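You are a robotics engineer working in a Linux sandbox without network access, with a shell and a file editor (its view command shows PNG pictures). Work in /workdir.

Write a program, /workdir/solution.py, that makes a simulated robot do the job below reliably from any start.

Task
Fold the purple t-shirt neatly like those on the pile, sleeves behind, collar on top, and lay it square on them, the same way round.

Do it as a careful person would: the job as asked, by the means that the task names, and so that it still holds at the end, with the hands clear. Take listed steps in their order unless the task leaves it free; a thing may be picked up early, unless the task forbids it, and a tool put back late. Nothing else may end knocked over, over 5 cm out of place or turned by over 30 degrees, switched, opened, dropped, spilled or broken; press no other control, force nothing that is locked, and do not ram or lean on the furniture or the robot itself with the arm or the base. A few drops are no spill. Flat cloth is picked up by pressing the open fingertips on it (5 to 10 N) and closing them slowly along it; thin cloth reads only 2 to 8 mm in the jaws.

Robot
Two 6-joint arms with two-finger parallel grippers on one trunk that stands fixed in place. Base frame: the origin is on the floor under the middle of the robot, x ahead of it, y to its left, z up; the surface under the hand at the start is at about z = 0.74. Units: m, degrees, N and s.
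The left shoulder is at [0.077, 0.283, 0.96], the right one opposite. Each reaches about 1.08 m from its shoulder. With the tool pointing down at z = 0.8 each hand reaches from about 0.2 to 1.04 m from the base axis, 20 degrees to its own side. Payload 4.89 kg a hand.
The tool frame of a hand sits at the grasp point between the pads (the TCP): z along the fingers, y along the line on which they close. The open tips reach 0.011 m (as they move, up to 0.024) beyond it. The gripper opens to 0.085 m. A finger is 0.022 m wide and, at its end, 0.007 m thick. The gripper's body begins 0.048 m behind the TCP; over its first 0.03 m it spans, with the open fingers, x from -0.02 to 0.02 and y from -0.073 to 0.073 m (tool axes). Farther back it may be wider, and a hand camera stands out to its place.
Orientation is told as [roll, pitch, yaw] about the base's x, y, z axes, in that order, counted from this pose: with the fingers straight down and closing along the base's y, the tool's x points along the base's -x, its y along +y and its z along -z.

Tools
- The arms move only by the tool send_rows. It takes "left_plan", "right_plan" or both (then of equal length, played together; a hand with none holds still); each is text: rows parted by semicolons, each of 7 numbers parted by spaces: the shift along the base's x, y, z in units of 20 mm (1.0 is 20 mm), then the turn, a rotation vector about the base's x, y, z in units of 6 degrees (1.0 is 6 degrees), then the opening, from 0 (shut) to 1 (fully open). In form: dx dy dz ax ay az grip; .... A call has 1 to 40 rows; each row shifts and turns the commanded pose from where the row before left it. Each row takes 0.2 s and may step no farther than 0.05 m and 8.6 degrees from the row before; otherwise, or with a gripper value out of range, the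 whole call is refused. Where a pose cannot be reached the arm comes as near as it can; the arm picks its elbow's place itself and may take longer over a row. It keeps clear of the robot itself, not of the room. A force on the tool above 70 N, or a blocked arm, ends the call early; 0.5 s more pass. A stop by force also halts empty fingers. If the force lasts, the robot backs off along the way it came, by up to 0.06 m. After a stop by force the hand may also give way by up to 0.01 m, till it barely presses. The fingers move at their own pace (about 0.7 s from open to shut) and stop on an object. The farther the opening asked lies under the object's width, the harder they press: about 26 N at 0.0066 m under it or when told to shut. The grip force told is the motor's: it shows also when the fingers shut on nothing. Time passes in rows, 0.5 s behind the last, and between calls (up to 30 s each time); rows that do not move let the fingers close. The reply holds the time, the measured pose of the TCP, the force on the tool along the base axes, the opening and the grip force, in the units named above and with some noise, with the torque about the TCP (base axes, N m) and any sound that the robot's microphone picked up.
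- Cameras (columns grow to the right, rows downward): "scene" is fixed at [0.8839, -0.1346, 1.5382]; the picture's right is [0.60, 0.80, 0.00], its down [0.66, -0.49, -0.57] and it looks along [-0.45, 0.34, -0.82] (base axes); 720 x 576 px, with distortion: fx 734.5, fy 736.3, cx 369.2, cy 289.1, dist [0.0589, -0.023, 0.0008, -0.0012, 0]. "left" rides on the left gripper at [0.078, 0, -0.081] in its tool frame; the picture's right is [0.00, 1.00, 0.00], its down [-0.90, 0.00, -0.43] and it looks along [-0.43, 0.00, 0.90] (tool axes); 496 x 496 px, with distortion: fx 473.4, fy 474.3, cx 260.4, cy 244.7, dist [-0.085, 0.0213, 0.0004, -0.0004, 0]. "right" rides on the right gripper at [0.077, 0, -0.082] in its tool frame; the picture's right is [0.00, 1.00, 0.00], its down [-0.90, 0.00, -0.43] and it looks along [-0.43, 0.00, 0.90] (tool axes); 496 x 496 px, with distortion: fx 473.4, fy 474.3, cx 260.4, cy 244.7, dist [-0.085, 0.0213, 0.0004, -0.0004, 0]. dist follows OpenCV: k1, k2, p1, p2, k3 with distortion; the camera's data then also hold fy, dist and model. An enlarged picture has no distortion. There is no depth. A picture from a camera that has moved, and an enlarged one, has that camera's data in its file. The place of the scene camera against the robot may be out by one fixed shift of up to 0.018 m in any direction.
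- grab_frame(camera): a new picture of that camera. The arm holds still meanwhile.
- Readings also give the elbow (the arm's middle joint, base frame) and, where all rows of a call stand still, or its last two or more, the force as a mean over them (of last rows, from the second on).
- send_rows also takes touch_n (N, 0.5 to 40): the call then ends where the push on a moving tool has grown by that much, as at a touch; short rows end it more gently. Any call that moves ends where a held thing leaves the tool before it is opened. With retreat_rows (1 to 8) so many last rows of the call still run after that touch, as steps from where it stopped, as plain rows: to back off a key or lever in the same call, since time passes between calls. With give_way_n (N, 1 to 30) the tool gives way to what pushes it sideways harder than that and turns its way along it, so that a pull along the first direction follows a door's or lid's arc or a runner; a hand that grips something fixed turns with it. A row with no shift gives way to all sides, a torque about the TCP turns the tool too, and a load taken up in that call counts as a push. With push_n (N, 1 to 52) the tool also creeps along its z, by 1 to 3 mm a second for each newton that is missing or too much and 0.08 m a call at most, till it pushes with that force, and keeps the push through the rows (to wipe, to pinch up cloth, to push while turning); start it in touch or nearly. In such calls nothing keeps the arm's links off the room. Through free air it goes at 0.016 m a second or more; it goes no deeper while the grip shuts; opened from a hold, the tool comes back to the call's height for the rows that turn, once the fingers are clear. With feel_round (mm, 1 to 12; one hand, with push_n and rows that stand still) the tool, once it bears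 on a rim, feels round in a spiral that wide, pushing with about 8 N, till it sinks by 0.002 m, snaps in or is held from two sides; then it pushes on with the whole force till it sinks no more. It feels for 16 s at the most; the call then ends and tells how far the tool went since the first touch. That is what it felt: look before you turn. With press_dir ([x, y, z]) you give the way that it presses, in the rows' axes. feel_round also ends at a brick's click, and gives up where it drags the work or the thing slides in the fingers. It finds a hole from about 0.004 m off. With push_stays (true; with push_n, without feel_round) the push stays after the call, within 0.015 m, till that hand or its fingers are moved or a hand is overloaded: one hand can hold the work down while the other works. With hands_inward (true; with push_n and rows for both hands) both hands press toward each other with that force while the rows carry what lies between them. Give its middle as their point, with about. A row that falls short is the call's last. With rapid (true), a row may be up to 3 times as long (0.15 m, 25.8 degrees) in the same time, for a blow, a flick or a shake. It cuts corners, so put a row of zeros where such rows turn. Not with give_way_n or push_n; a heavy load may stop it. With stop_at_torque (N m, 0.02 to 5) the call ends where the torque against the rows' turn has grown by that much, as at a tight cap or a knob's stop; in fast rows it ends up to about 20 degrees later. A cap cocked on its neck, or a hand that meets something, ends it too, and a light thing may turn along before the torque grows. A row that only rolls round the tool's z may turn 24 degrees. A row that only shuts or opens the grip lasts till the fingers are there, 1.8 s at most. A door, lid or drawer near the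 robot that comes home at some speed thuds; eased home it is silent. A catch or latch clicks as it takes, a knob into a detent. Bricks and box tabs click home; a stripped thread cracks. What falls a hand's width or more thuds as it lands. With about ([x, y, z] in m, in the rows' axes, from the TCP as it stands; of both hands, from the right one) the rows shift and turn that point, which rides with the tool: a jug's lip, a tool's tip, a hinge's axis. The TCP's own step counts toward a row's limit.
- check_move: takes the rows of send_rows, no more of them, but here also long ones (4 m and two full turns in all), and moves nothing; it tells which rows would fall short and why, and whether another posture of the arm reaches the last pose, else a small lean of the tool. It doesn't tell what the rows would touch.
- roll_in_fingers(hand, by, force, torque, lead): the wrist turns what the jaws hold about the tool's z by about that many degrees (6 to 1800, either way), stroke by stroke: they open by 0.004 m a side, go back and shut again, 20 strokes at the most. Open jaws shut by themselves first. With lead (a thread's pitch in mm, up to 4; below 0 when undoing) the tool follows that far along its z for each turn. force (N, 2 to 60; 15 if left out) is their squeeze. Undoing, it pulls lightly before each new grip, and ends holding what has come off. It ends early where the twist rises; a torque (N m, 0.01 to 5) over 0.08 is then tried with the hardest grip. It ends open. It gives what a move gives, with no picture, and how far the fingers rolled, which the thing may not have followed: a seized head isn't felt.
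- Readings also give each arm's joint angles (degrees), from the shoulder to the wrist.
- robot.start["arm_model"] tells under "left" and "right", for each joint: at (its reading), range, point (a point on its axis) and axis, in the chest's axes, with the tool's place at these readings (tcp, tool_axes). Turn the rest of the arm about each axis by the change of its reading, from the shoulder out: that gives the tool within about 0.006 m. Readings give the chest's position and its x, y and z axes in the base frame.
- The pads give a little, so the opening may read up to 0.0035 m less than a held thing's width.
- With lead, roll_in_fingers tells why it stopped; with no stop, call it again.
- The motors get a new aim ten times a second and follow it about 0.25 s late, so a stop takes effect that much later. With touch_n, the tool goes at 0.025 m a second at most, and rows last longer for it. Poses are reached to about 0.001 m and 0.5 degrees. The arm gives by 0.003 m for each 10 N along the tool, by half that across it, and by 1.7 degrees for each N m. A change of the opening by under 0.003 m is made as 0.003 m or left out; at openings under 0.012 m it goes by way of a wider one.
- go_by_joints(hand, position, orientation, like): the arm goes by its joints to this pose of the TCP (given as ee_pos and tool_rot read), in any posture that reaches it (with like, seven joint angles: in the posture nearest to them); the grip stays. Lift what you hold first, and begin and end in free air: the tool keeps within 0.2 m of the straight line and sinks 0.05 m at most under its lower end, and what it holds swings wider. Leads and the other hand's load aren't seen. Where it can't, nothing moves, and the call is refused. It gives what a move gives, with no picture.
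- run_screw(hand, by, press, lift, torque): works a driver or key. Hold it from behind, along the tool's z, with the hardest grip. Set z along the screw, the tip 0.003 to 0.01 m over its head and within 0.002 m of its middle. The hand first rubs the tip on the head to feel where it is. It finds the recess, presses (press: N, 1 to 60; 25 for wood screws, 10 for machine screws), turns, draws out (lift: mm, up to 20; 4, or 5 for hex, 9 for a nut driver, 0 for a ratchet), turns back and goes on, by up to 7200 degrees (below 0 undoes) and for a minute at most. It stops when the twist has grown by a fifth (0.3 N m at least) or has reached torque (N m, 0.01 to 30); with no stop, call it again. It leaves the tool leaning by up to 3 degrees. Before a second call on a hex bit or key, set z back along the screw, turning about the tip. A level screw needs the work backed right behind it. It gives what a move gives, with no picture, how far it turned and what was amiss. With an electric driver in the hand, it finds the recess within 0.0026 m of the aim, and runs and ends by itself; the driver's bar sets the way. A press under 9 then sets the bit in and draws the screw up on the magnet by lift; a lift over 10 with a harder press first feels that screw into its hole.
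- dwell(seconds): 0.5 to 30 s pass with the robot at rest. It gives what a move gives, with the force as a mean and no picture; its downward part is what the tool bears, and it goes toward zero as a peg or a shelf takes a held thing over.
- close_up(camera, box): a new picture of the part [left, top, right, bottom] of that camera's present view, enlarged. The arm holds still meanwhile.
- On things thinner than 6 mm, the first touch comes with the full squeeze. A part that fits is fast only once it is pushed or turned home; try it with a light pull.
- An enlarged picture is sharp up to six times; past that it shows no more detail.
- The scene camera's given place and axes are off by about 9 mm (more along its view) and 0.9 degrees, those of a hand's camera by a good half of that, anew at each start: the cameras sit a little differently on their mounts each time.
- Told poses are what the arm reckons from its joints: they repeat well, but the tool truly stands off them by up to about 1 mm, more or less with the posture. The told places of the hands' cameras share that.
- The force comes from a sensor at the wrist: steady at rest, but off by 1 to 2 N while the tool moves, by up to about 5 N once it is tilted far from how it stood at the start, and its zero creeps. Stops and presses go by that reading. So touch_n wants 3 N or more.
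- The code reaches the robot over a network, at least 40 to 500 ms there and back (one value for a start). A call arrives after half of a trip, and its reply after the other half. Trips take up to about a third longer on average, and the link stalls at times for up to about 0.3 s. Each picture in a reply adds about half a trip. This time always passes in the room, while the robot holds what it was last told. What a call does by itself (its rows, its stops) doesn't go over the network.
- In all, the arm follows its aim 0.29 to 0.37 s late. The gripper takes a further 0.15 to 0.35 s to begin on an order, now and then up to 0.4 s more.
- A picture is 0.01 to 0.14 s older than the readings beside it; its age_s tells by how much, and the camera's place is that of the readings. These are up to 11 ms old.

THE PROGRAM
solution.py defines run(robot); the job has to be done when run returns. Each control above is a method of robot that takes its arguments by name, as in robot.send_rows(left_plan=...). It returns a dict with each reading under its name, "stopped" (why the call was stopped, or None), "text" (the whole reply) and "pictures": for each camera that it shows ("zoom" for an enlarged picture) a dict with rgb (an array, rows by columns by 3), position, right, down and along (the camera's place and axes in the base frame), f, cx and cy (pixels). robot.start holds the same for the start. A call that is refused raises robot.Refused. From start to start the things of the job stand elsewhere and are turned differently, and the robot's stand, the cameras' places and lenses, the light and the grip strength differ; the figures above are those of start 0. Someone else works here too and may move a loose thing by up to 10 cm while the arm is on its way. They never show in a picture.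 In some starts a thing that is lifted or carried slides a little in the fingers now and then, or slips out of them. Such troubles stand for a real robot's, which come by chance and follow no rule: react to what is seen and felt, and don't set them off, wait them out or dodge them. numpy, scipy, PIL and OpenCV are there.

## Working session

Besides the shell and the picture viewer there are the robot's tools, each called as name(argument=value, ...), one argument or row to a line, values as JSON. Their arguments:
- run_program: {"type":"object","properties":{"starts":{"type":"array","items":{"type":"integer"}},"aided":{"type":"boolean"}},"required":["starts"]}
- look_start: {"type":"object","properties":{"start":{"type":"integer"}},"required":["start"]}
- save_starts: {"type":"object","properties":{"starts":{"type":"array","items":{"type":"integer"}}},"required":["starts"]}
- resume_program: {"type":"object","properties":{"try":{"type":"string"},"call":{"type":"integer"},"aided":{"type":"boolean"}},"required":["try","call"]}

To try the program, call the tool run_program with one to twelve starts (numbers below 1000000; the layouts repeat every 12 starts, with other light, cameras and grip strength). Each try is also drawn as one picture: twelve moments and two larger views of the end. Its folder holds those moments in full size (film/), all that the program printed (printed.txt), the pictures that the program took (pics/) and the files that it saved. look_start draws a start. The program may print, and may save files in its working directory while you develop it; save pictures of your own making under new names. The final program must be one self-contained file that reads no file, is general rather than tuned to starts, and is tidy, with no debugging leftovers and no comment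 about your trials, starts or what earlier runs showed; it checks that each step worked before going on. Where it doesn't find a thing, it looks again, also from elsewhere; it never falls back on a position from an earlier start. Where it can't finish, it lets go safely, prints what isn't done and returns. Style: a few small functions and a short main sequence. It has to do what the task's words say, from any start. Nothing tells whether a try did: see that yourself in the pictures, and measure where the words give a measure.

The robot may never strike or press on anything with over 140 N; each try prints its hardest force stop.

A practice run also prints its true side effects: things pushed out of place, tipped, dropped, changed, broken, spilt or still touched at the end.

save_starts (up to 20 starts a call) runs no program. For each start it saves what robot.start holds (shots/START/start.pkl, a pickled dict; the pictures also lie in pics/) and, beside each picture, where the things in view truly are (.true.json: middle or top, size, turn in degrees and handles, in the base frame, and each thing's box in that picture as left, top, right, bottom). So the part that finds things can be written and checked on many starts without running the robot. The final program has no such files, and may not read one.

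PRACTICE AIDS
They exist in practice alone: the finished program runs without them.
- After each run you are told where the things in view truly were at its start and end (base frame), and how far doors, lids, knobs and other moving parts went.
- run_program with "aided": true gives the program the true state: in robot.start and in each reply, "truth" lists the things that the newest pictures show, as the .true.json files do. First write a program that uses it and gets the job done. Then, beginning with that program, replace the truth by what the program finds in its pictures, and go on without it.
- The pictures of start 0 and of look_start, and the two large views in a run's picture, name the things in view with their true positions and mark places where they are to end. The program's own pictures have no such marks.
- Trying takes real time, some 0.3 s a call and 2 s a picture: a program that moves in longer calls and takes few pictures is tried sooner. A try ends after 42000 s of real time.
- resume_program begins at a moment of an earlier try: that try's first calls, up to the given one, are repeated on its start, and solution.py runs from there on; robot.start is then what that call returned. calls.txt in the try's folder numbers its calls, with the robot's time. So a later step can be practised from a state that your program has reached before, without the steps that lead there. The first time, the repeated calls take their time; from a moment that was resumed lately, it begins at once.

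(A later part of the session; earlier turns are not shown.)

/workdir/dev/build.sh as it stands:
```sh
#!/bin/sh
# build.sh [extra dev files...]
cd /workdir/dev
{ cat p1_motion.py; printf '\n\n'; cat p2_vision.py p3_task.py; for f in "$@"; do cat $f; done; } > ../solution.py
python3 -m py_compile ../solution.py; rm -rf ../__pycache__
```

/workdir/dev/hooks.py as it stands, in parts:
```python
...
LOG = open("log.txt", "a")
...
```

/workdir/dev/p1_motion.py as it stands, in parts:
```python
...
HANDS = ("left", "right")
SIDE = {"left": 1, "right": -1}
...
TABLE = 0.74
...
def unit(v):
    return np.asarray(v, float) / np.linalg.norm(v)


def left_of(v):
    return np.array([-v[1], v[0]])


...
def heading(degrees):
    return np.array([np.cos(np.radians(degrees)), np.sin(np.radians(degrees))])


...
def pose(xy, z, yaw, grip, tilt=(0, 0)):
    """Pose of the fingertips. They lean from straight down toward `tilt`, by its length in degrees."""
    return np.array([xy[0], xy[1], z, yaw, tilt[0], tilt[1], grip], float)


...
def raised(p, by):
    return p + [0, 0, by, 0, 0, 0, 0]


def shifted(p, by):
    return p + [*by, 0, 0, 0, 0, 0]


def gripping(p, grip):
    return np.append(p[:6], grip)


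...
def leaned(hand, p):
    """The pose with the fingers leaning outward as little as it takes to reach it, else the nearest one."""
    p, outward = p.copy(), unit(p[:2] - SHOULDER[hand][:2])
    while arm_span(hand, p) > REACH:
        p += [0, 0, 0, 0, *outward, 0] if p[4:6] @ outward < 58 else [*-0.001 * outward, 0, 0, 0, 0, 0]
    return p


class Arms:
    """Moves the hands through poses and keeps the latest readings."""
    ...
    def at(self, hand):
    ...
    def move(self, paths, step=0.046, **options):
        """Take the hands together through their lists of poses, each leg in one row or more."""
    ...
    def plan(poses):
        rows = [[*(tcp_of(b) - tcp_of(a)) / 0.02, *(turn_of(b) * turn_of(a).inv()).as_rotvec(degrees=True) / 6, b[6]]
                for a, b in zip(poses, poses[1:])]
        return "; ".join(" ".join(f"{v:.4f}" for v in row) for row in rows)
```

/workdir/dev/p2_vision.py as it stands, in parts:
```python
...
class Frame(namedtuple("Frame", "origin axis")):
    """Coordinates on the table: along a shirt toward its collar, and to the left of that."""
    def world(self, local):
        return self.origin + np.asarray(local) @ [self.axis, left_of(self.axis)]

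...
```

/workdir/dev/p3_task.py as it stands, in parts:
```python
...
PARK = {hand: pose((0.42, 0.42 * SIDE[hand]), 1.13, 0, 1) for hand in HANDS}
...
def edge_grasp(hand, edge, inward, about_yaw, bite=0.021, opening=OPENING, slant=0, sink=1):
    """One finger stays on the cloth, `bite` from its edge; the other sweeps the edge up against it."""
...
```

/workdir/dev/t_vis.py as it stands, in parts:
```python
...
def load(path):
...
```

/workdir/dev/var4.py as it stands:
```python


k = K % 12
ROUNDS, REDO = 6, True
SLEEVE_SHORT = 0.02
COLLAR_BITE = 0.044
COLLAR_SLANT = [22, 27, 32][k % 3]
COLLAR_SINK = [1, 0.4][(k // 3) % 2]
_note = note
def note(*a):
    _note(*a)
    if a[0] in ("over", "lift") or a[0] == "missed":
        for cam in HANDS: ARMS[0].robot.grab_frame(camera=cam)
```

```bash
cd /workdir; cat dev/x4.py; cat dev/brief.py; python3 dev/brief.py 017
```

```text
def _run(robot):
    arms = Arms(robot); raw = robot.robot
    arms.move({h: [PARK[h]] for h in HANDS})
    inward = np.array([0, -1.0])
    for site in ((0.78, 0.04), (0.82, 0.04), (0.82, 0.125), (0.825, 0.214), (0.877, 0.112), (0.924, 0.168), (0.924, 0.22)):
        for zl, zr in ((0, 0), (0.06, 0.06), (0.16, 0.16)):
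            out = []
            for sl, sr in ((0, 0), (10, 0), (20, 0), (30, 0), (10, 8), (20, 8)):
                ys = [0.0] + list(np.arange(0.1, 0.335, 0.01))
                L = leaned("left", raised(edge_grasp("left", np.array(site) + (-0.018, 0.155), inward, 0, slant=sl).pose, zl))
                R = []
                for y in ys:
                    try: R.append(leaned("right", raised(edge_grasp("right", np.array(site) + (-0.29, y), inward, 0, slant=sr).pose, zr)))
                    except Mishap: break
                r = raw.check_move(left_plan=arms.plan([arms.at("left")] + [L] * len(R)), right_plan=arms.plan([arms.at("right")] + R))
                m = re.findall(r"\(row (\d+): ([^;]*)", r["text"])
                out.append((sl, sr, [(round(float(ys[int(a) - 1]), 2), b[:24]) if "other arm" not in b else round(float(ys[int(a) - 1]), 2) for a, b in m][-1:] or f">{ys[len(R)-1]:.2f}"))
            print(site, zl, *[f"{a}/{b}:{c}" for a, b, c in out], file=LOG, flush=True)
import sys,glob,re
for d in sorted(glob.glob(f'/workdir/runs/{sys.argv[1]}_start*'),key=lambda d:int(d.split('start')[-1])):
    out=[]; L=open(d+'/log.txt').read().split('\n')
    for i,l in enumerate(L):
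        if not l.startswith('##'): continue
        w=l.split()
        if w[1]=='spread':
            m=re.match(r'## spread (\d) (None|\(.*?\d\)) (True|False) (\[\]|\[\((True|False))',l) or re.match(r'## spread (\d) (None|\(\(.*?\), \(.*?\), -?\d+\)) (True|False) (\[\]|\[\((True|False))',l)
            m=re.match(r'## spread (\d+) (.*?) (True|False) \[(.*)',l)
            kind='-' if len(m[4])<3 else 'hem' if m[4].startswith('(True') else 'sh' if '0.309' in m[4][-30:] else 'tip'
            out.append('S%s[%s%s]%s'%(m[1],re.sub(r'[(),]','',m[2]),' UP' if m[3]=='True' else '',kind))
        elif w[1]=='measure': 
            n=[float(x) for x in re.findall(r'-?\d+\.\d*(?:e[-+]\d+)?',l)]; out.append('M(%.3f %.3f %.2f %.0f c%.3f)'%(*n[:4],n[5]))
        elif w[1]=='lift': out.append('W'+str([re.findall(r'w=([\d.]+)',x) for x in L[i-2:i]]).replace("'",""))
        elif w[1] in('final','mishap','missed','offpile'): out.append(re.sub(r'[()]','',l[3:])[:90])
    print(d.split('start')[-1],' '.join(out))
192 S0[None]tip S1[0.843 0.28 85]hem S2[0.915 0.283 180]hem M(0.427 0.191 0.97 -173 c0.013) M(0.219 0.193 0.98 -173 c0.008) W[[0.0035, 0.0072], [0.0032, 0.0061]] final False [-0.15 -0.124] [0.106 0.087] offpile 0 S1[None]tip S2[0.641 0.28 -25]sh missed ['left'] S3[None]tip S4[0.802 0.263 160]hem S5[0.9 0.276 180]sh
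193 S0[None]tip S1[0.829 0.266 85]hem S2[0.881 0.276 180]sh M(0.432 0.187 0.96 -175 c-0.003) M(0.215 0.198 0.95 179 c-0.004) W[[0.0057, 0.0068], [0.0047, 0.0065]] final [-0.043, 0.002], 0.049 [-0.107 -0.12 ] [0.109 0.102] offpile 0 S1[None UP]tip S2[None]tip S3[None UP]tip S4[None UP]tip S5[None]tip
194 S0[None]tip S1[0.761 0.284 75]hem S2[0.919 0.299 180]hem M(0.424 0.178 0.99 -177 c0.006) M(0.222 0.180 0.99 -176 c0.006) W[[0.0077, 0.0077], [0.0067, 0.0067]] final [-0.021, 0.008], 0.042 [-0.104 -0.098] [0.119 0.093] offpile 0 S1[None]tip S2[None]tip S3[None]tip S4[None]tip S5[None UP]tip
195 S0[None]tip S1[0.796 0.305 80]hem S2[0.897 0.309 180]hem mishap a hand fell short of its goal S0[0.708 0.231 -105]hem S1[0.831 0.253 180]sh S2[0.793 0.304 80 UP]hem S3[0.814 0.32 180]hem S4[0.817 0.313 175]hem S5[0.824 0.314 180]hem
196 S0[None]tip mishap stopped in row 4 left hand: the held thing left the tool; the commanded pose is now S1[None]tip S2[None UP]tip S3[None]tip S4[None]tip S5[None UP]tip mishap the shirt did not come to lie flat S0[None UP]tip S1[None]tip S2[0.772 0.185 -65]sh S3[0.868 0.303 75]hem S4[0.933 0.316 180]hem
197 S0[None]tip S1[0.754 0.279 80]hem S2[0.919 0.293 180]hem mishap a hand fell short of its goal S0[0.736 0.269 -10]sh mishap a hand fell short of its goal S1[0.613 0.172 180]sh mishap a hand fell short of its goal S2[None]tip S3[0.735 0.306 -20]sh mishap a hand fell short of its goal S4[0.662 0.256 -10]sh S5[0.776 0.301 -20]sh mishap a hand fell short of its goal
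198 S0[None]tip S1[0.796 0.278 80]hem S2[0.928 0.305 180]hem M(0.422 0.199 0.98 180 c0.010) M(0.226 0.202 0.97 -178 c0.013) W[[0.0067, 0.0064], [0.0064, 0.0059]] final [-0.014, 0.001], 0.029 [-0.104 -0.108] [0.129 0.106] offpile 0 S1[None UP]tip S2[None UP]tip S3[0.907 0.227 -55]sh S4[0.863 0.318 75]hem S5[0.928 0.276 -175]sh
199 S0[None]tip S1[0.819 0.268 90]hem S2[0.883 0.257 180]sh mishap a hand fell short of its goal S0[None]tip S1[0.781 0.294 40 UP]hem S2[0.849 0.288 -175]hem S3[0.874 0.3 175]hem S4[0.898 0.303 175]hem
200 S0[None]tip S1[0.822 0.304 85]hem S2[0.935 0.314 180]hem M(0.425 0.189 0.98 -174 c0.000) M(0.222 0.195 0.98 -167 c-0.001) W[[0.0085, 0.0063], [0.0078, 0.0056]] mishap a hand fell short of its goal S0[None UP]tip S1[None UP]tip S2[0.825 0.289 145 UP]sh S3[0.767 0.283 70]hem S4[0.915 0.286 175]hem
201 S0[None]tip S1[0.814 0.295 80]hem S2[0.92 0.301 180]hem M(0.421 0.194 0.98 -176 c0.005) M(0.222 0.200 0.98 175 c0.007) W[[0.008, 0.0088], [0.0069, 0.0076]] final [-0.019, 0.015], 0.03 [-0.104 -0.107] [0.128 0.104] offpile 0 S1[None UP]tip S2[0.689 0.282 145]hem S3[0.883 0.292 -175]hem
202 S0[None]tip S1[0.751 0.247 85]hem S2[0.906 0.315 175]hem M(0.422 0.166 1.00 -178 c0.003) M(0.221 0.172 0.98 -178 c0.003) W[[0.0065, 0.0072], [0.0059, 0.0068]] final [-0.032, 0.01 ], 0.035 [-0.104 -0.093] [0.119 0.092] offpile 0 S1[None UP]- S2[None]tip S3[0.603 0.259 165]hem S4[0.699 0.271 175]sh S5[None]tip
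203 S0[None]tip S1[0.795 0.275 85]hem S2[0.918 0.304 180]hem M(0.420 0.179 0.99 -178 c0.002) M(0.224 0.182 0.98 179 c0.002) W[[0.0059, 0.0073], [0.0057, 0.0067]] final [-0.02 , 0.021], 0.033 [-0.102 -0.092] [0.124 0.106] offpile 0 S1[None]tip S2[None]tip S3[None]tip S4[0.685 0.259 130]hem S5[0.747 0.268 180]sh
```

```bash
cd /workdir; ls runs | sed 's/_start.*//' | uniq -c | tr '\n' ' '; echo; head -c 2500 runs/014_start*/log.txt | head -40; echo; for d in runs/016_start*; do head -c 1500 $d/log.txt; done; ls runs/016_start*/ | head; head -5 runs/016_start*/calls.txt | cut -c1-400
```

```text
      1 002       6 003      12 004      12 005       1 006      12 007      12 008       1 009       1 010       1 011       1 012       1 013       1 014      12 015       1 016      12 017 
[1 dwel1 t=177.3 real=2] 
[2 send6 t=179.7 real=5] l: [0.42, 0.42, 1.154] [0, 0, 0] F=[0.2, -0.2, -0.5] w=0.0851 r: [0.42, -0.419, 1.155] [0, 0, 0] F=[0.3, 0.4, 0.3] w=0.0851 
dict_keys(['stopped', 'text', 'left hand would fall short', 'right hand would fall short', 'pictures'])
(0.5, 0.0) 0.24 0.79 -1 left hand would fall short: row 19 (row 19: the arm would meet the other arm; short by 0.006 m and 3.0 degrees; another posture of the arm reaches the last pose) right hand would fall short: row 18, 19, 20 (row 18: the arm would meet the other arm; short by 0.005 m and 3.0 degrees; no clear posture reaches the last pose from here; it does with the tool turned by [12.0, 10.0, 0.0] degrees about the
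(0.5, 0.0) 0.24 0.79 1 left hand would fall short: row 20 (row 20: joint 6 at its end (1 is at the shoulder); short by 0.012 m and 6.0 degrees; no clear posture reaches the last pose from here; it does with the tool turned by [11.0, -10.0, 0.0] degrees about the base axes)
(0.5, 0.0) 0.24 0.95 -1 right hand would fall short: row 19, 20 (row 19: joint 6 at its end (1 is at the shoulder); short by 0.004 m and 2.0 degrees; another posture of the arm reaches the last pose)
(0.5, 0.0) 0.24 0.95 1 left hand would fall short: row 20 (row 20: joint 6 at its end (1 is at the shoulder); short by 0.012 m and 6.0 degrees; another posture of the arm reaches the last pose)
(0.5, 0.0) 0.3 0.79 -1 left hand would fall short: row 19, 20 (row 19: the arm would meet the other arm; short by 0.012 m and 5.0 degrees; another posture of the arm reaches the last pose) right hand would fall short: row 19, 20 (row 19: joint 6 at its end (1 is at the shoulder); short by 0.012 m and 5.0 degrees; another posture of the arm reaches the last pose)
(0.5, 0.0) 0.3 0.79 1 left hand would fall short: row 19, 20 (row 19: joint 6 at its end (1 is at the shoulder); short by 0.01 m and 4.0 degrees; another posture of the arm reaches the last pose) right hand would fall short: row 19 (row 19: the arm would meet the other arm; short by 0.007 m and 3.0 degrees; another posture of the arm reaches the last pose)
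(0.5, 0.0) 0.37 1.19 -1 left hand would fall short: row 17, 18 (row 17: the arm would meet the other arm; short by 0.007 m and 2.0 degrees; another posture of the arm reaches the last pose) right hand would fall short: row 14, 15, 16, 17, 18, 19, 20 (row 14: the arm would meet the other arm; short by 0.007 m and 2.0 degrees; another posture of the arm reaches the last pose)
(0.5, 0.0) 0.37 1.19 1 lef
[1 send7 t=2.3 real=3] l: [0.42, 0.419, 1.154] [0, 0, 0] F=[-0.8, -0.3, 0.0] w=0.0851 r: [0.42, -0.42, 1.154] [0, 0, 0] F=[-0.1, 0.4, 0.3] w=0.0851 
(0.78, 0.04) 0 0/0:>0.33 10/0:>0.33 20/0:>0.33 30/0:>0.33 10/8:>0.33 20/8:>0.33
(0.78, 0.04) 0.06 0/0:[0.29] 10/0:[0.32] 20/0:>0.33 30/0:>0.33 10/8:[0.28] 20/8:[0.3]
(0.78, 0.04) 0.16 0/0:[0.25] 10/0:[0.28] 20/0:[0.31] 30/0:>0.33 10/8:[0.24] 20/8:[0.26]
(0.82, 0.04) 0 0/0:[0.31] 10/0:>0.33 20/0:>0.33 30/0:>0.33 10/8:>0.33 20/8:>0.33
(0.82, 0.04) 0.06 0/0:[0.27] 10/0:[0.3] 20/0:[0.33] 30/0:>0.33 10/8:[0.26] 20/8:[0.29]
(0.82, 0.04) 0.16 0/0:[0.25] 10/0:[0.28] 20/0:[0.33] 30/0:>0.33 10/8:[0.23] 20/8:[0.27]
(0.82, 0.125) 0 0/0:>0.33 10/0:>0.33 20/0:>0.33 30/0:>0.33 10/8:>0.33 20/8:>0.33
(0.82, 0.125) 0.06 0/0:>0.33 10/0:>0.33 20/0:>0.33 30/0:>0.33 10/8:>0.33 20/8:>0.33
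(0.82, 0.125) 0.16 0/0:[0.22] 10/0:>0.33 20/0:>0.33 30/0:>0.33 10/8:>0.33 20/8:>0.33
(0.825, 0.214) 0 0/0:>0.30 10/0:>0.30 20/0:>0.30 30/0:>0.30 10/8:>0.30 20/8:>0.30
(0.825, 0.214) 0.06 0/0:>0.30 10/0:>0.30 20/0:>0.30 30/0:>0.30 10/8:>0.30 20/8:>0.30
(0.825, 0.214) 0.16 0/0:>0.30 10/0:>0.30 20/0:>0.30 30/0:>0.30 10/8:>0.30 20/8:>0.30
(0.877, 0.112) 0 0/0:>0.33 10/0:>0.33 20/0:>0.33 30/0:>0.33 10/8:>0.33 20/8:>0.33
(0.877, 0.112) 0.06 0/0:[0.24] 10/0:>0.33 20/0:>0.33 30/0:>0.33 10/8:>0.33 20/8:>0.33
(0.877, 0.112) 0.16 0/0:[0.24] 10/0:[0.27] 20/0:[0.28] 30/0:[0.27] 10/8:[0.24] 20/8:[0.25]
(0.924, 0.168) 0 0/0:>0.29 10/0:>0.29 20/0:>0.29 30/0:>0.29 10/8:>0.29 20/8:>0.2calls.txt
film
film.png
log.txt
pics
printed.txt
solution.py
1 2.3 s send_rows
2 2.8 s check_move
3 3.2 s check_move
4 3.6 s check_move
5 4.0 s check_move
```

```bash
cd /workdir; python3 - <<'E'
import pickle,glob
s=pickle.load(open(sorted(glob.glob('shots/*/start.pkl'))[0],'rb'))
print(s.keys())
import pprint; pprint.pprint(s['arm_model']['left'],width=200)
E
cat dev/fake2.py
```

```text
dict_keys(['stopped', 'text', 'clock', 'left_ee_pos', 'left_tool_rot', 'left_wrist_force', 'left_moment', 'left_gripper_width', 'left_grip_force', 'left_joint angles', 'left_elbow', 'right_ee_pos', 'right_tool_rot', 'right_wrist_force', 'right_moment', 'right_gripper_width', 'right_grip_force', 'right_joint angles', 'right_elbow', 'chest position', 'chest axes', 'pictures', 'arm_model'])
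{'at': [-7.14, 12.85, 0.0, 85.35, 98.23, 89.99, -7.14],
 'axis': [[0.0, 0.0, -1.0], [-0.1243, 0.9922, 0.0], [0.0, 0.0, 0.0], [-0.1243, 0.9922, 0.0], [0.1243, -0.9922, 0.0], [0.9922, 0.1243, 0.0004], [-0.0005, 0.0, 1.0]],
 'point': [[0.06, 0.42, 0.0], [0.0772, 0.2831, 0.0], [0.0772, 0.2831, 0.0], [0.1547, 0.4248, 0.4143], [0.5397, 0.473, 0.3584], [0.5555, 0.347, 0.3584], [0.6547, 0.3595, 0.2585]],
 'range': [[-170.0, 170.0], [-95.0, 112.0], [0.0, 0.0], [2.0, 164.0], [-66.0, 273.0], [-170.0, 170.0], [-175.0, 175.0]],
 'slides': [False, False, False, False, False, False, False],
 'tcp': [0.6548, 0.3595, 0.1164],
 'tool_axes': [[-1.0, 0.0, -0.0005], [0.0, 1.0, 0.0], [0.0005, 0.0, -1.0]]}
"""python3 fake2.py LAYOUT : runs solution.py against a flat-textured fake world"""
import sys, os, pickle, glob, json, numpy as np, cv2
os.chdir('/workdir/dev')
exec(open('t_vis.py').read())
from fake import Fake
L=int(sys.argv[1]); s_=144 if L==0 else L
d=f'/workdir/runs/005_start{s_}/'; E=pickle.load(open(d+'E.pkl','rb'))
g=lambda n,h: corrected(load(glob.glob(d+f'v*{n}.png')[0][:-4]),E[h])
vp=top_view(g('pile0','right'),0.772); pile,_=read_folded(vp,flowers(vp,solid(vp.purple))[0]); pm=solid(vp.purple)&grown(filled(pile.outline()),0.01)
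vh=top_view(g('calleft0','left'),0.755); hm=blobs(solid(vh.purple&~grown(pm,0.012)),0.01)[0]
m=mosaic([g('survL','left'),g('survR','right')],TABLE); hc=points_of(hm).mean(0)
near=hc[0]-table_edge(m,hc,(-1,0)); left=hc[1]+table_edge(m,hc,(0,1))
if L==8: near=0.23
bg=np.full((*MAP_SHAPE,3),50,np.uint8); bg[filled([(near,left),(near+0.7,left),(near+0.7,left-1.22),(near,left-1.22)])]=(190,185,165)
def shot(f):
    v=top_view(load(f),0.745); return v.rgb,blobs(solid(v.purple),0.01)[0]
F1=shot('/workdir/runs/004_start12/v010_flat1'); F2=shot('/workdir/runs/004_start12/v019_flat2')
def place(F,rot,src,dst):
    M=cv2.getRotationMatrix2D(tuple(float(v) for v in cells(src)[::-1]),0,1); c,s_=np.cos(np.radians(rot)),np.sin(np.radians(rot))
    R=np.array([[c,s_],[-s_,c]]); a=cells(src)[::-1]; b=cells(dst)[::-1]; M=np.column_stack([R,b-R@a])
    return cv2.warpAffine(F[0],M,MAP_SHAPE[::-1]),cv2.warpAffine(np.uint8(F[1]),M,MAP_SHAPE[::-1])>0
def state(n):
    if n==0: return vh.rgb,hm
    site=ns['TABLES'][0].site()
    if n==1: return place(G1,58,S177,site-(0.435,0.19))
    if n<6: return place(G[n-2],180,(0.403,0.21),site)
    return G1[0],G1[1]&False
def shot2(f):
    v=top_view(load(glob.glob('/workdir/runs/008_start177/v*_'+f+'_left.png')[0][:-4]),0.745); return v.rgb,max(blobs(solid(v.purple),0.01),key=lambda b:points_of(b)[:,1].mean())
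S177=(0.395,0.221); G1=shot2('spread0'); G=[shot2(f) for f in('spread1','side-1','side1','hem')]
STATES=[0]*7
class F(Fake):
    stage=0; held=False
    def send_rows(s,**kw):
        r=Fake.send_rows(s,**kw)
        for h in HANDS[1:]:
            if h+'_plan' in kw:
                gr=float(kw[h+'_plan'].split()[-1])
                if gr==0: s.held=True
                elif s.held: s.held=False; s.stage=min(s.stage+(not ns['STAGE'][0].startswith('slee')),len(STATES)-1)
        return r
    def grab_frame(s,camera):
        pic=dict(s.start['pictures'][camera])
        if camera=='scene': return dict(s.st,pictures={camera:pic})
        R=Rotation.from_euler('xyz',s.st[camera+'_tool_rot'],degrees=True)
        pic.update(position=np.array(s.st[camera+'_ee_pos'])+R.apply((-0.078,0,0.081)),right=R.apply((0,1.,0)),down=R.apply((0.9025,0,0.4307)),along=R.apply((0.4307,0,-0.9025)))
        uv=np.float32(np.stack(np.meshgrid(np.arange(496),np.arange(496)),-1)).reshape(-1,1,2)
        ray=np.column_stack([cv2.undistortPoints(uv,*lens(pic))[:,0],np.ones(496*496)])@axes(pic)
        def samp(im,z,shift=(0,0)):
            P=pic['position'][:2]+ray[:,:2]*((z-pic['position'][2])/ray[:,2:])-shift; c=np.float32((P-ORIGIN)/CELL).reshape(496,496,2)
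            return cv2.remap(im,c[...,1],c[...,0],cv2.INTER_LINEAR)
        rgb=samp(bg,TABLE); im,mask=state(s.stage)
        shift=(0,0)
        for im,mask,z,sh in ((im,mask,0.75,shift),(vp.rgb,pm,0.774,(0,0))):
            k=samp(np.uint8(mask)*255,z,sh)>128; rgb[k]=samp(im,z,sh)[k]
        return dict(s.st,pictures={camera:dict(pic,rgb=rgb)})
robot=F(L)
wd=f'/tmp/fake_start{L}'; os.system(f'rm -rf {wd}; mkdir {wd}'); os.chdir(wd)
ns={}; exec(open('/workdir/solution.py').read(),ns); ns['run'](robot)
os.system("grep -v '^\\[' log.txt | cut -c1-250; grep t= log.txt | tail -1 | cut -c1-40")
```

```bash
cd /workdir/dev; cat > x5.py <<'E'


def check(arms, raw, paths):
    plans = {h + "_plan": arms.plan([arms.at(h)] + [leaned(h, p) for p in path]) for h, path in paths.items()}
    r = raw.check_move(**plans)
    return r

def arch(grasp, goal, height):
    start = gripping(grasp.pose + [*grasp.sweep, 0, 0, 0, 0], 0)
    way = goal - start[:2]
    end = pose(goal, TABLE + height, start[3], 0, start[4:6])
    path = [raised(start + (end - start) * (1 - np.cos(turn)) / 2, 0.36 * np.linalg.norm(way) * np.sin(turn)) for turn in np.linspace(0, np.pi, 11)[1:]]
    w = shifted(gripping(end, 0.3), 0.041 * unit(way))
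    return [raised(grasp.pose, 0.06), grasp.pose] + path + [w, raised(w, 0.04)]

def _run(robot):
    arms = Arms(robot); raw = robot.robot
    arms.move({h: [PARK[h]] for h in HANDS})
    r = check(arms, raw, {h: [raised(PARK[h], 0.02)] for h in HANDS})
    print({k: v for k, v in r.items() if k != "pictures"}, file=LOG, flush=True)
    k = K % 12
    if k < 8:
        site = [(0.82, -0.04), (0.82, 0.0), (0.84, 0.04), (0.897, 0.028), (0.896, 0.098), (0.94, 0.1), (0.94, 0.17), (0.83, 0.21)][k]
        frame = Frame(np.array(site), heading(180))
        for side in (1, -1):
            for sl in ((0,) if side > 0 else (0, 10, 20)):
                out = []
                for lean in (0, 12, 24, 36):
                    best = None
                    for extra in (0, 0.02, 0.04, 0.06):
                        inward = -side * left_of(frame.axis)
                        edges = {"left": np.array([0.018, 0.16]), "right": np.array([0.258, 0.195])}
                        short = {"left": 0.008, "right": 0.02}
                        gr = {h: edge_grasp(h, frame.world(e * (1, side)), inward, 0, slant=sl if h == "left" else 0) for h, e in edges.items()}
                        gr["right"].pose[4] = max(lean, gr["right"].pose[4]); gr["right"].pose[2] += extra
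                        goals = {h: frame.world((e[0], side * (0.181 - e[1] + short[h]))) for h, e in edges.items()}
                        paths = {h: arch(gr[h], goals[h], 0.016 + (extra if h == "right" else 0)) for h in HANDS}
                        r = check(arms, raw, paths)
                        m = re.findall(r"\(row (\d+): ([^;]*)", r["text"])
                        if m:
                            out.append((lean, best, m[0][0], "" if "other arm" in m[0][1] else m[0][1])); break
                        best = extra
                    else:
                        out.append((lean, "ok"))
                print(site, side, sl, gr["left"].pose[3:6].round(), out, file=LOG, flush=True)
    else:
        for po, ang in [[((0.382, -0.366), -23.3)], [((0.36, -0.42), -10), ((0.36, -0.3), 25)], [((0.507, -0.599), -12.4), ((0.42, -0.55), -25)], [((0.776, -0.169), 32), ((0.38, -0.2), -30)]][k - 8]:
          pile = Frame(np.array(po), heading(ang)); hang = 0.178
          for back in (0, 10, 20, 30):
            for flip in (False, True):
                paths = {}
                for hand in HANDS:
                    across = SIDE[hand] * 0.075
                    lean = leaned(hand, pose(pile.world((hang - 0.11, across)), 0.804, 0, 0))[4:6] @ left_of(pile.axis)
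                    turn = 90 * SIDE[hand] * (1 if (abs(lean) > 20) != flip else -1)
                    drape = [(-0.02, hang + 0.05, 1), (-0.02, hang, 1), (0.03, hang - 0.02, 1), (0.5 * hang + 0.01, 0.65 * hang + 0.01, 0.5), (0.8 * hang + 0.005, 0.3 * hang + 0.015, 0), (hang + 0.008, 0.03, 0)]
                    paths[hand] = [pose((0.55, 0.04 + across), 1.0, turn, 0)]
                    paths[hand] += [pose(pile.world((a - 0.116, across)), 0.774 + z, ang + turn, 0, lean * left_of(pile.axis) - back * s * pile.axis) for a, z, s in drape]
                r = check(arms, raw, paths)
                print(po, ang, back, flip, r["text"][:520], file=LOG, flush=True)
E
./build.sh hooks.py var4.py x5.py; echo ok
```

```text
ok
```

run_program(
  starts=[0,1,2,3,4,5,6,7,8,9,10,11],
  aided=true,
)

```text
start 0: the program ran to its end; ended at 13 s after 63 calls; force stops 0; side effects: none; picture: runs/018_start0/film.png
truly, at the start (base frame, m): purple t-shirt middle [0.683, 0.095, 0.766], its own corners (two of the hem, then the upper outer ends) [[0.702, 0.094, 0.741], [0.652, 0.138, 0.741], [0.62, 0.166, 0.745], [0.768, 0.045, 0.741]], the middle of its top edge [0.647, 0.204, 0.741], 24% lying open; folded purple t-shirt middle [0.53, -0.288, 0.771], turned -84.0 degrees; folded purple t-shirt middle [0.542, -0.279, 0.75], turned -86.0 degrees
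truly, at the end (base frame, m): purple t-shirt middle [0.683, 0.095, 0.766], its own corners (two of the hem, then the upper outer ends) [[0.702, 0.094, 0.741], [0.652, 0.138, 0.741], [0.62, 0.166, 0.745], [0.768, 0.045, 0.741]], the middle of its top edge [0.647, 0.204, 0.741], 24% lying open; folded purple t-shirt middle [0.53, -0.288, 0.771], turned -84.0 degrees; folded purple t-shirt middle [0.542, -0.279, 0.75], turned -86.0 degrees

start 1: the program ran to its end; ended at 14 s after 66 calls; force stops 0; side effects: none; picture: runs/018_start1/film.png
truly, at the start (base frame, m): purple t-shirt middle [0.747, 0.122, 0.766], its own corners (two of the hem, then the upper outer ends) [[0.766, 0.124, 0.741], [0.711, 0.162, 0.741], [0.676, 0.185, 0.745], [0.838, 0.084, 0.741]], the middle of its top edge [0.698, 0.227, 0.741], 24% lying open; folded purple t-shirt middle [0.783, -0.168, 0.771], turned -57.0 degrees; folded purple t-shirt middle [0.788, -0.163, 0.75], turned -60.0 degrees
truly, at the end (base frame, m): purple t-shirt middle [0.747, 0.122, 0.766], its own corners (two of the hem, then the upper outer ends) [[0.766, 0.124, 0.741], [0.711, 0.162, 0.741], [0.676, 0.185, 0.745], [0.838, 0.084, 0.741]], the middle of its top edge [0.698, 0.227, 0.741], 24% lying open

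start 2: the program ran to its end; ended at 8 s after 66 calls; force stops 0; side effects: none; picture: runs/018_start2/film.png
truly, at the start (base frame, m): purple t-shirt middle [0.566, -0.033, 0.766], its own corners (two of the hem, then the upper outer ends) [[0.582, -0.043, 0.741], [0.56, 0.02, 0.741], [0.545, 0.059, 0.745], [0.617, -0.118, 0.741]], the middle of its top edge [0.587, 0.08, 0.741], 24% lying open; folded purple t-shirt middle [0.516, -0.263, 0.771], turned -109.0 degrees; folded purple t-shirt middle [0.525, -0.26, 0.75], turned -112.0 degrees
truly, at the end (base frame, m): purple t-shirt middle [0.566, -0.033, 0.766], its own corners (two of the hem, then the upper outer ends) [[0.582, -0.043, 0.741], [0.56, 0.02, 0.741], [0.545, 0.059, 0.745], [0.617, -0.118, 0.741]], the middle of its top edge [0.587, 0.08, 0.741], 24% lying open; folded purple t-shirt middle [0.516, -0.263, 0.771], turned -109.0 degrees; folded purple t-shirt middle [0.525, -0.26, 0.75], turned -112.0 degrees

start 3: the program ran to its end; ended at 8 s after 58 calls; force stops 0; side effects: none; picture: runs/018_start3/film.png
truly, at the start (base frame, m): purple t-shirt middle [0.67, 0.031, 0.766], its own corners (two of the hem, then the upper outer ends) [[0.686, 0.019, 0.741], [0.669, 0.084, 0.741], [0.658, 0.125, 0.745], [0.713, -0.058, 0.741]], the middle of its top edge [0.702, 0.141, 0.741], 24% lying open; folded purple t-shirt middle [0.626, -0.251, 0.771], turned -87.0 degrees; folded purple t-shirt middle [0.638, -0.245, 0.75], turned -89.0 degrees
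truly, at the end (base frame, m): purple t-shirt middle [0.67, 0.031, 0.766], its own corners (two of the hem, then the upper outer ends) [[0.686, 0.019, 0.741], [0.669, 0.084, 0.741], [0.658, 0.125, 0.745], [0.713, -0.058, 0.741]], the middle of its top edge [0.702, 0.141, 0.741], 24% lying open

start 4: the program ran to its end; ended at 7 s after 62 calls; force stops 0; side effects: none; picture: runs/018_start4/film.png
truly, at the start (base frame, m): purple t-shirt middle [0.604, 0.044, 0.766], its own corners (two of the hem, then the upper outer ends) [[0.623, 0.04, 0.741], [0.581, 0.092, 0.741], [0.554, 0.125, 0.745], [0.68, -0.019, 0.741]], the middle of its top edge [0.588, 0.158, 0.741], 24% lying open; folded purple t-shirt middle [0.567, -0.243, 0.771], turned -83.0 degrees; folded purple t-shirt middle [0.579, -0.233, 0.75], turned -86.0 degrees
truly, at the end (base frame, m): purple t-shirt middle [0.604, 0.044, 0.766], its own corners (two of the hem, then the upper outer ends) [[0.623, 0.04, 0.741], [0.581, 0.092, 0.741], [0.554, 0.125, 0.745], [0.68, -0.019, 0.741]], the middle of its top edge [0.588, 0.158, 0.741], 24% lying open; folded purple t-shirt middle [0.567, -0.243, 0.771], turned -83.0 degrees

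start 5: the program ran to its end; ended at 14 s after 53 calls; force stops 0; side effects: none; picture: runs/018_start5/film.png
truly, at the start (base frame, m): purple t-shirt middle [0.587, -0.306, 0.766], its own corners (two of the hem, then the upper outer ends) [[0.606, -0.307, 0.741], [0.559, -0.26, 0.741], [0.528, -0.231, 0.745], [0.67, -0.36, 0.741]], the middle of its top edge [0.558, -0.194, 0.741], 24% lying open; folded purple t-shirt middle [0.512, -0.6, 0.771], turned -100.0 degrees; folded purple t-shirt middle [0.522, -0.602, 0.75], turned -103.0 degrees
truly, at the end (base frame, m): purple t-shirt middle [0.587, -0.306, 0.766], its own corners (two of the hem, then the upper outer ends) [[0.606, -0.307, 0.741], [0.559, -0.26, 0.741], [0.528, -0.231, 0.745], [0.67, -0.36, 0.741]], the middle of its top edge [0.558, -0.194, 0.741], 24% lying open; folded purple t-shirt middle [0.512, -0.6, 0.771], turned -100.0 degrees

start 6: the program ran to its end; ended at 20 s after 48 calls; force stops 0; side effects: none; picture: runs/018_start6/film.png
truly, at the start (base frame, m): purple t-shirt middle [0.657, 0.128, 0.766], its own corners (two of the hem, then the upper outer ends) [[0.672, 0.116, 0.741], [0.659, 0.182, 0.741], [0.651, 0.223, 0.745], [0.695, 0.037, 0.741]], the middle of its top edge [0.696, 0.237, 0.741], 24% lying open; folded purple t-shirt middle [0.566, -0.235, 0.771], turned -103.0 degrees; folded purple t-shirt middle [0.576, -0.235, 0.75], turned -106.0 degrees
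truly, at the end (base frame, m): purple t-shirt middle [0.657, 0.128, 0.766], its own corners (two of the hem, then the upper outer ends) [[0.672, 0.116, 0.741], [0.659, 0.182, 0.741], [0.651, 0.223, 0.745], [0.695, 0.037, 0.741]], the middle of its top edge [0.696, 0.237, 0.741], 24% lying open; folded purple t-shirt middle [0.566, -0.235, 0.771], turned -103.0 degrees

start 7: the program ran to its end; ended at 22 s after 66 calls; force stops 0; side effects: none; picture: runs/018_start7/film.png
truly, at the start (base frame, m): purple t-shirt middle [0.681, 0.133, 0.766], its own corners (two of the hem, then the upper outer ends) [[0.699, 0.13, 0.741], [0.656, 0.181, 0.741], [0.629, 0.213, 0.745], [0.758, 0.072, 0.741]], the middle of its top edge [0.661, 0.247, 0.741], 24% lying open; folded purple t-shirt middle [0.59, -0.363, 0.771], turned -66.0 degrees; folded purple t-shirt middle [0.597, -0.357, 0.75], turned -69.0 degrees
truly, at the end (base frame, m): purple t-shirt middle [0.681, 0.133, 0.766], its own corners (two of the hem, then the upper outer ends) [[0.699, 0.13, 0.741], [0.656, 0.181, 0.741], [0.629, 0.213, 0.745], [0.758, 0.072, 0.741]], the middle of its top edge [0.661, 0.247, 0.741], 24% lying open; folded purple t-shirt middle [0.59, -0.363, 0.771], turned -66.0 degrees; folded purple t-shirt middle [0.597, -0.357, 0.75], turned -69.0 degrees

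start 8: the program ran to its end; ended at 5 s after 10 calls; force stops 0; side effects: none; picture: runs/018_start8/film.png
truly, at the start (base frame, m): purple t-shirt middle [0.484, -0.038, 0.766], its own corners (two of the hem, then the upper outer ends) [[0.5, -0.048, 0.741], [0.478, 0.015, 0.741], [0.463, 0.054, 0.745], [0.535, -0.123, 0.741]], the middle of its top edge [0.505, 0.075, 0.741], 24% lying open; folded purple t-shirt middle [0.384, -0.368, 0.771], turned -114.0 degrees; folded purple t-shirt middle [0.393, -0.363, 0.75], turned -116.0 degrees
truly, at the end (base frame, m): purple t-shirt middle [0.484, -0.038, 0.766], its own corners (two of the hem, then the upper outer ends) [[0.5, -0.048, 0.741], [0.478, 0.015, 0.741], [0.463, 0.054, 0.745], [0.535, -0.123, 0.741]], the middle of its top edge [0.505, 0.075, 0.741], 24% lying open; folded purple t-shirt middle [0.384, -0.368, 0.771], turned -114.0 degrees; folded purple t-shirt middle [0.393, -0.363, 0.75], turned -116.0 degrees

start 9: the program ran to its end; ended at 4 s after 18 calls; force stops 0; side effects: none; picture: runs/018_start9/film.png
truly, at the start (base frame, m): purple t-shirt middle [0.675, 0.068, 0.766], its own corners (two of the hem, then the upper outer ends) [[0.692, 0.06, 0.741], [0.663, 0.12, 0.741], [0.645, 0.158, 0.745], [0.734, -0.011, 0.741]], the middle of its top edge [0.685, 0.183, 0.741], 24% lying open; folded purple t-shirt middle [0.576, -0.186, 0.771], turned -56.0 degrees; folded purple t-shirt middle [0.58, -0.18, 0.75], turned -58.0 degrees
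truly, at the end (base frame, m): purple t-shirt middle [0.675, 0.068, 0.766], its own corners (two of the hem, then the upper outer ends) [[0.692, 0.06, 0.741], [0.663, 0.12, 0.741], [0.645, 0.158, 0.745], [0.734, -0.011, 0.741]], the middle of its top edge [0.685, 0.183, 0.741], 24% lying open

start 10: the program ran to its end; ended at 4 s after 18 calls; force stops 0; side effects: none; picture: runs/018_start10/film.png
truly, at the start (base frame, m): purple t-shirt middle [0.593, 0.093, 0.766], its own corners (two of the hem, then the upper outer ends) [[0.611, 0.087, 0.741], [0.574, 0.143, 0.741], [0.551, 0.178, 0.745], [0.662, 0.023, 0.741]], the middle of its top edge [0.587, 0.208, 0.741], 24% lying open; folded purple t-shirt middle [0.507, -0.298, 0.771], turned -87.0 degrees; folded purple t-shirt middle [0.518, -0.292, 0.75], turned -90.0 degrees
truly, at the end (base frame, m): purple t-shirt middle [0.593, 0.093, 0.766], its own corners (two of the hem, then the upper outer ends) [[0.611, 0.087, 0.741], [0.574, 0.143, 0.741], [0.551, 0.178, 0.745], [0.662, 0.023, 0.741]], the middle of its top edge [0.587, 0.208, 0.741], 24% lying open; folded purple t-shirt middle [0.507, -0.298, 0.771], turned -87.0 degrees; folded purple t-shirt middle [0.518, -0.292, 0.75], turned -90.0 degrees

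start 11: the program ran to its end; ended at 9 s after 18 calls; force stops 0; side effects: none; picture: runs/018_start11/film.png
truly, at the start (base frame, m): purple t-shirt middle [0.638, -0.04, 0.766], its own corners (two of the hem, then the upper outer ends) [[0.657, -0.04, 0.741], [0.606, 0.003, 0.741], [0.574, 0.03, 0.745], [0.724, -0.088, 0.741]], the middle of its top edge [0.6, 0.069, 0.741], 24% lying open; folded purple t-shirt middle [0.618, -0.321, 0.771], turned -80.0 degrees; folded purple t-shirt middle [0.629, -0.309, 0.75], turned -83.0 degrees; peg bowl middle [0.945, -0.6, 0.766], turned 90.0 degrees
truly, at the end (base frame, m): purple t-shirt middle [0.638, -0.04, 0.766], its own corners (two of the hem, then the upper outer ends) [[0.657, -0.04, 0.741], [0.606, 0.003, 0.741], [0.574, 0.03, 0.745], [0.724, -0.088, 0.741]], the middle of its top edge [0.6, 0.069, 0.741], 24% lying open; folded purple t-shirt middle [0.618, -0.321, 0.771], turned -80.0 degrees
```

```bash
cd /workdir; sed -n 2p runs/018_start0/log.txt; for s in 0 1 2 3 4 5 6 7; do tail -n +3 runs/018_start$s/log.txt | tr -d "'"; done; for s in 8 9 10 11; do tail -n +3 runs/018_start$s/log.txt | tr '\n' ' ' | sed 's/ (0\./\n(0./g' | sed 's/hand would fall short//g; s/the arm would meet/meet/g; s/; short by[^)]*)/)/g' | cut -c1-200; echo; done
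```

```text
{'stopped': None, 'text': 'every row is in reach', 'every row is in reach': '', 'truth': [{'name': 'purple t-shirt', 'centre': [0.683, 0.095, 0.766], 'corners': [[0.566, 0.094, 0.745], [0.647, 0.001, 0.771], [0.805, 0.039, 0.747], [0.681, 0.21, 0.748]], 'top_z': 0.813, 'own_corners': [[0.702, 0.094, 0.741], [0.652, 0.138, 0.741], [0.62, 0.166, 0.745], [0.768, 0.045, 0.741]], 'lies_open': 0.24, 'neck': [0.647, 0.204, 0.741]}, {'name': 'folded purple t-shirt', 'centre': [0.53, -0.288, 0.771], 'size': [0.189, 0.229, 0.021], 'yaw': -84.0, 'tilt': 0, 'foot_top_z': [0.761, 0.782]}, {'name': 'folded purple t-shirt', 'centre': [0.542, -0.279, 0.75], 'size': [0.189, 0.229, 0.021], 'yaw': -86.0, 'tilt': 0, 'foot_top_z': [0.738, 0.762]}]}
(0.82, -0.04) 1 0 [ 0. 16.  0.] [(0, None, 9, ), (12, 0.04, 11, ), (24, ok), (36, ok)]
(0.82, -0.04) -1 0 [-0.  0.  0.] [(0, ok), (12, ok), (24, ok), (36, ok)]
(0.82, -0.04) -1 10 [ -0.  -0. -10.] [(0, ok), (12, ok), (24, ok), (36, ok)]
(0.82, -0.04) -1 20 [ -0.  -0. -20.] [(0, ok), (12, ok), (24, ok), (36, ok)]
(0.82, 0.0) 1 0 [0. 8. 0.] [(0, ok), (12, ok), (24, ok), (36, ok)]
(0.82, 0.0) -1 0 [-0.  0.  0.] [(0, ok), (12, ok), (24, ok), (36, ok)]
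(0.82, 0.0) -1 10 [ -0.  -0. -10.] [(0, ok), (12, ok), (24, ok), (36, ok)]
(0.82, 0.0) -1 20 [ -0.  -0. -20.] [(0, ok), (12, ok), (24, ok), (36, ok)]
(0.84, 0.04) 1 0 [0. 6. 0.] [(0, ok), (12, ok), (24, ok), (36, ok)]
(0.84, 0.04) -1 0 [-0.  0.  0.] [(0, ok), (12, ok), (24, ok), (36, 0.04, 7, )]
(0.84, 0.04) -1 10 [ -0.  -0. -10.] [(0, ok), (12, ok), (24, ok), (36, ok)]
(0.84, 0.04) -1 20 [ -0.  -0. -20.] [(0, ok), (12, ok), (24, ok), (36, ok)]
(0.897, 0.028) 1 0 [ 0. 22.  0.] [(0, None, 6, ), (12, None, 12, ), (24, 0.02, 9, ), (36, ok)]
(0.897, 0.028) -1 0 [-0.  0.  0.] [(0, ok), (12, ok), (24, ok), (36, 0.02, 6, )]
(0.897, 0.028) -1 10 [ -0.  -0. -10.] [(0, ok), (12, ok), (24, ok), (36, 0.04, 1, )]
(0.897, 0.028) -1 20 [ -0.  -0. -20.] [(0, ok), (12, ok), (24, ok), (36, 0.04, 5, )]
(0.896, 0.098) 1 0 [ 0. 10.  0.] [(0, None, 12, ), (12, ok), (24, ok), (36, ok)]
(0.896, 0.098) -1 0 [-0.  0.  0.] [(0, ok), (12, ok), (24, ok), (36, 0.02, 7, )]
(0.896, 0.098) -1 10 [ -0.  -0. -10.] [(0, ok), (12, ok), (24, ok), (36, 0.04, 7, )]
(0.896, 0.098) -1 20 [ -0.  -0. -20.] [(0, ok), (12, ok), (24, ok), (36, 0.04, 8, )]
(0.94, 0.1) 1 0 [ 0. 20.  0.] [(0, None, 5, ), (12, None, 11, ), (24, 0.04, 8, ), (36, ok)]
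(0.94, 0.1) -1 0 [-0.  0.  0.] [(0, ok), (12, ok), (24, 0.02, 1, ), (36, 0, 6, )]
(0.94, 0.1) -1 10 [ -0.  -0. -10.] [(0, ok), (12, ok), (24, 0.04, 1, ), (36, 0, 7, )]
(0.94, 0.1) -1 20 [ -0.  -0. -20.] [(0, ok), (12, ok), (24, ok), (36, 0, 7, )]
(0.94, 0.17) 1 0 [ 0. 12.  0.] [(0, None, 6, ), (12, ok), (24, ok), (36, ok)]
(0.94, 0.17) -1 0 [-0.  0.  0.] [(0, 0.02, 1, ), (12, 0.02, 1, ), (24, 0.02, 1, ), (36, 0, 7, )]
(0.94, 0.17) -1 10 [ -0.  -0. -10.] [(0, 0.02, 7, ), (12, 0.02, 7, ), (24, 0.02, 7, ), (36, 0, 8, )]
(0.94, 0.17) -1 20 [ -0.  -0. -20.] [(0, 0.02, 1, ), (12, 0.02, 1, ), (24, 0.02, 1, ), (36, 0, 8, )]
(0.83, 0.21) 1 0 [0. 0. 0.] [(0, ok), (12, ok), (24, ok), (36, ok)]
(0.83, 0.21) -1 0 [-0.  0.  0.] [(0, ok), (12, ok), (24, ok), (36, ok)]
(0.83, 0.21) -1 10 [ -0.  -0. -10.] [(0, ok), (12, ok), (24, ok), (36, ok)]
(0.83, 0.21) -1 20 [ -0.  -0. -20.] [(0, ok), (12, ok), (24, ok), (36, ok)]
(0.382, -0.366) -23.3 0 False right : row 2, 3, 4 (row 2: meet the robot's body)
(0.382, -0.366) -23.3 0 True right : row 2, 3, 4 (row 2: meet the robot's body)
(0.382, -0.366) -23.3 10 False right : row 3, 4 (row 3: meet the robot's body)
(0.382, -0.366) -23.3 10 True right : row 3, 4 (row 3: meet the robot's body)
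(0.382, -0.366) -23.3 20 False right : row 3 (row 3: meet the robot's body)
(0.382, -0.366) -23.3 20 True right : row 3 (row 3: meet the robot's body)
(0.382, -0.366) -23.3 30 False every row is in reach
(0.382, -0.366) -23.3 30 True every row is in reach 

(0.36, -0.42) -10 0 False left : row 2, 3 (row 2: meet the other arm) right : row 2, 3 (row 2: meet the robot's body)
(0.36, -0.42) -10 0 True left : row 2, 3 (row 2: meet the other arm) right : row 2, 3 (row 2: meet the robot's body)
(0.36, -0.42) -10 10 False left : row 2 (row 2: meet the other arm) right : row 2 (row 2: meet the other arm)
(0.36, -0.42) -10 10 True left : row 2 (row 2: meet the other arm) right : row 2 (row 2: meet the other arm)
(0.36, -0.42) -10 20 False left : row 2, 3 (row 2: meet the other arm) right : row 2, 3 (row 2: meet the other arm)
(0.36, -0.42) -10 20 True left : row 2, 3 (row 2: meet the other arm) right : row 2, 3 (row 2: meet the other arm)
(0.36, -0.42) -10 30 False left : row 3, 4 (row 3: meet the other arm) right : row 3, 4 (row 3: meet the other arm)
(0.36, -0.42) -10 30 True left : row 3, 4 (row 3: meet the other arm) right : row 3, 4 (row 3: meet the other arm)
(0.36, -0.3) 25 0 False left : row 2, 3 (row 2: meet the other arm) right : row 2, 3 (row 2: meet the other arm)
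(0.36, -0.3) 25 0 True left : row 2, 3, 4 (row 2: joint 6 at its end (1 is at the shoulder)) right : row 2, 3 (row 2: meet the other arm)
(0.36, -0.3) 25 10 False left : row 2 (row 2: meet the other arm) right : row 2 (row 2: meet the other arm)
(0.36, -0.3) 25 10 True left : row 2, 3, 4 (row 2: joint 6 at its end (1 is at the shoulder)) right : row 2, 3 (row 2: meet the other arm)
(0.36, -0.3) 25 20 False left : row 3, 4 (row 3: meet the other arm)
(0.36, -0.3) 25 20 True left : row 3, 4 (row 3: meet the other arm) right : row 3, 4 (row 3: meet the other arm)
(0.36, -0.3) 25 30 False left : row 3 (row 3: meet the other arm)
(0.36, -0.3) 25 30 True left : row 3 (row 3: meet the other arm) 

(0.507, -0.599) -12.4 0 False every row is in reach
(0.507, -0.599) -12.4 0 True every row is in reach
(0.507, -0.599) -12.4 10 False every row is in reach
(0.507, -0.599) -12.4 10 True every row is in reach
(0.507, -0.599) -12.4 20 False every row is in reach
(0.507, -0.599) -12.4 20 True every row is in reach
(0.507, -0.599) -12.4 30 False every row is in reach
(0.507, -0.599) -12.4 30 True every row is in reach
(0.42, -0.55) -25 0 False every row is in reach
(0.42, -0.55) -25 0 True every row is in reach
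(0.42, -0.55) -25 10 False every row is in reach
(0.42, -0.55) -25 10 True every row is in reach
(0.42, -0.55) -25 20 False every row is in reach
(0.42, -0.55) -25 20 True every row is in reach
(0.42, -0.55) -25 30 False every row is in reach
(0.42, -0.55) -25 30 True every row is in reach 

(0.776, -0.169) 32 0 False every row is in reach
(0.776, -0.169) 32 0 True every row is in reach
(0.776, -0.169) 32 10 False every row is in reach
(0.776, -0.169) 32 10 True every row is in reach
(0.776, -0.169) 32 20 False every row is in reach
(0.776, -0.169) 32 20 True every row is in reach
(0.776, -0.169) 32 30 False every row is in reach
(0.776, -0.169) 32 30 True every row is in reach
(0.38, -0.2) -30 0 False every row is in reach
(0.38, -0.2) -30 0 True every row is in reach
(0.38, -0.2) -30 10 False every row is in reach
(0.38, -0.2) -30 10 True every row is in reach
(0.38, -0.2) -30 20 False every row is in reach
(0.38, -0.2) -30 20 True every row is in reach
(0.38, -0.2) -30 30 False every row is in reach
(0.38, -0.2) -30 30 True every row is in reach 
```

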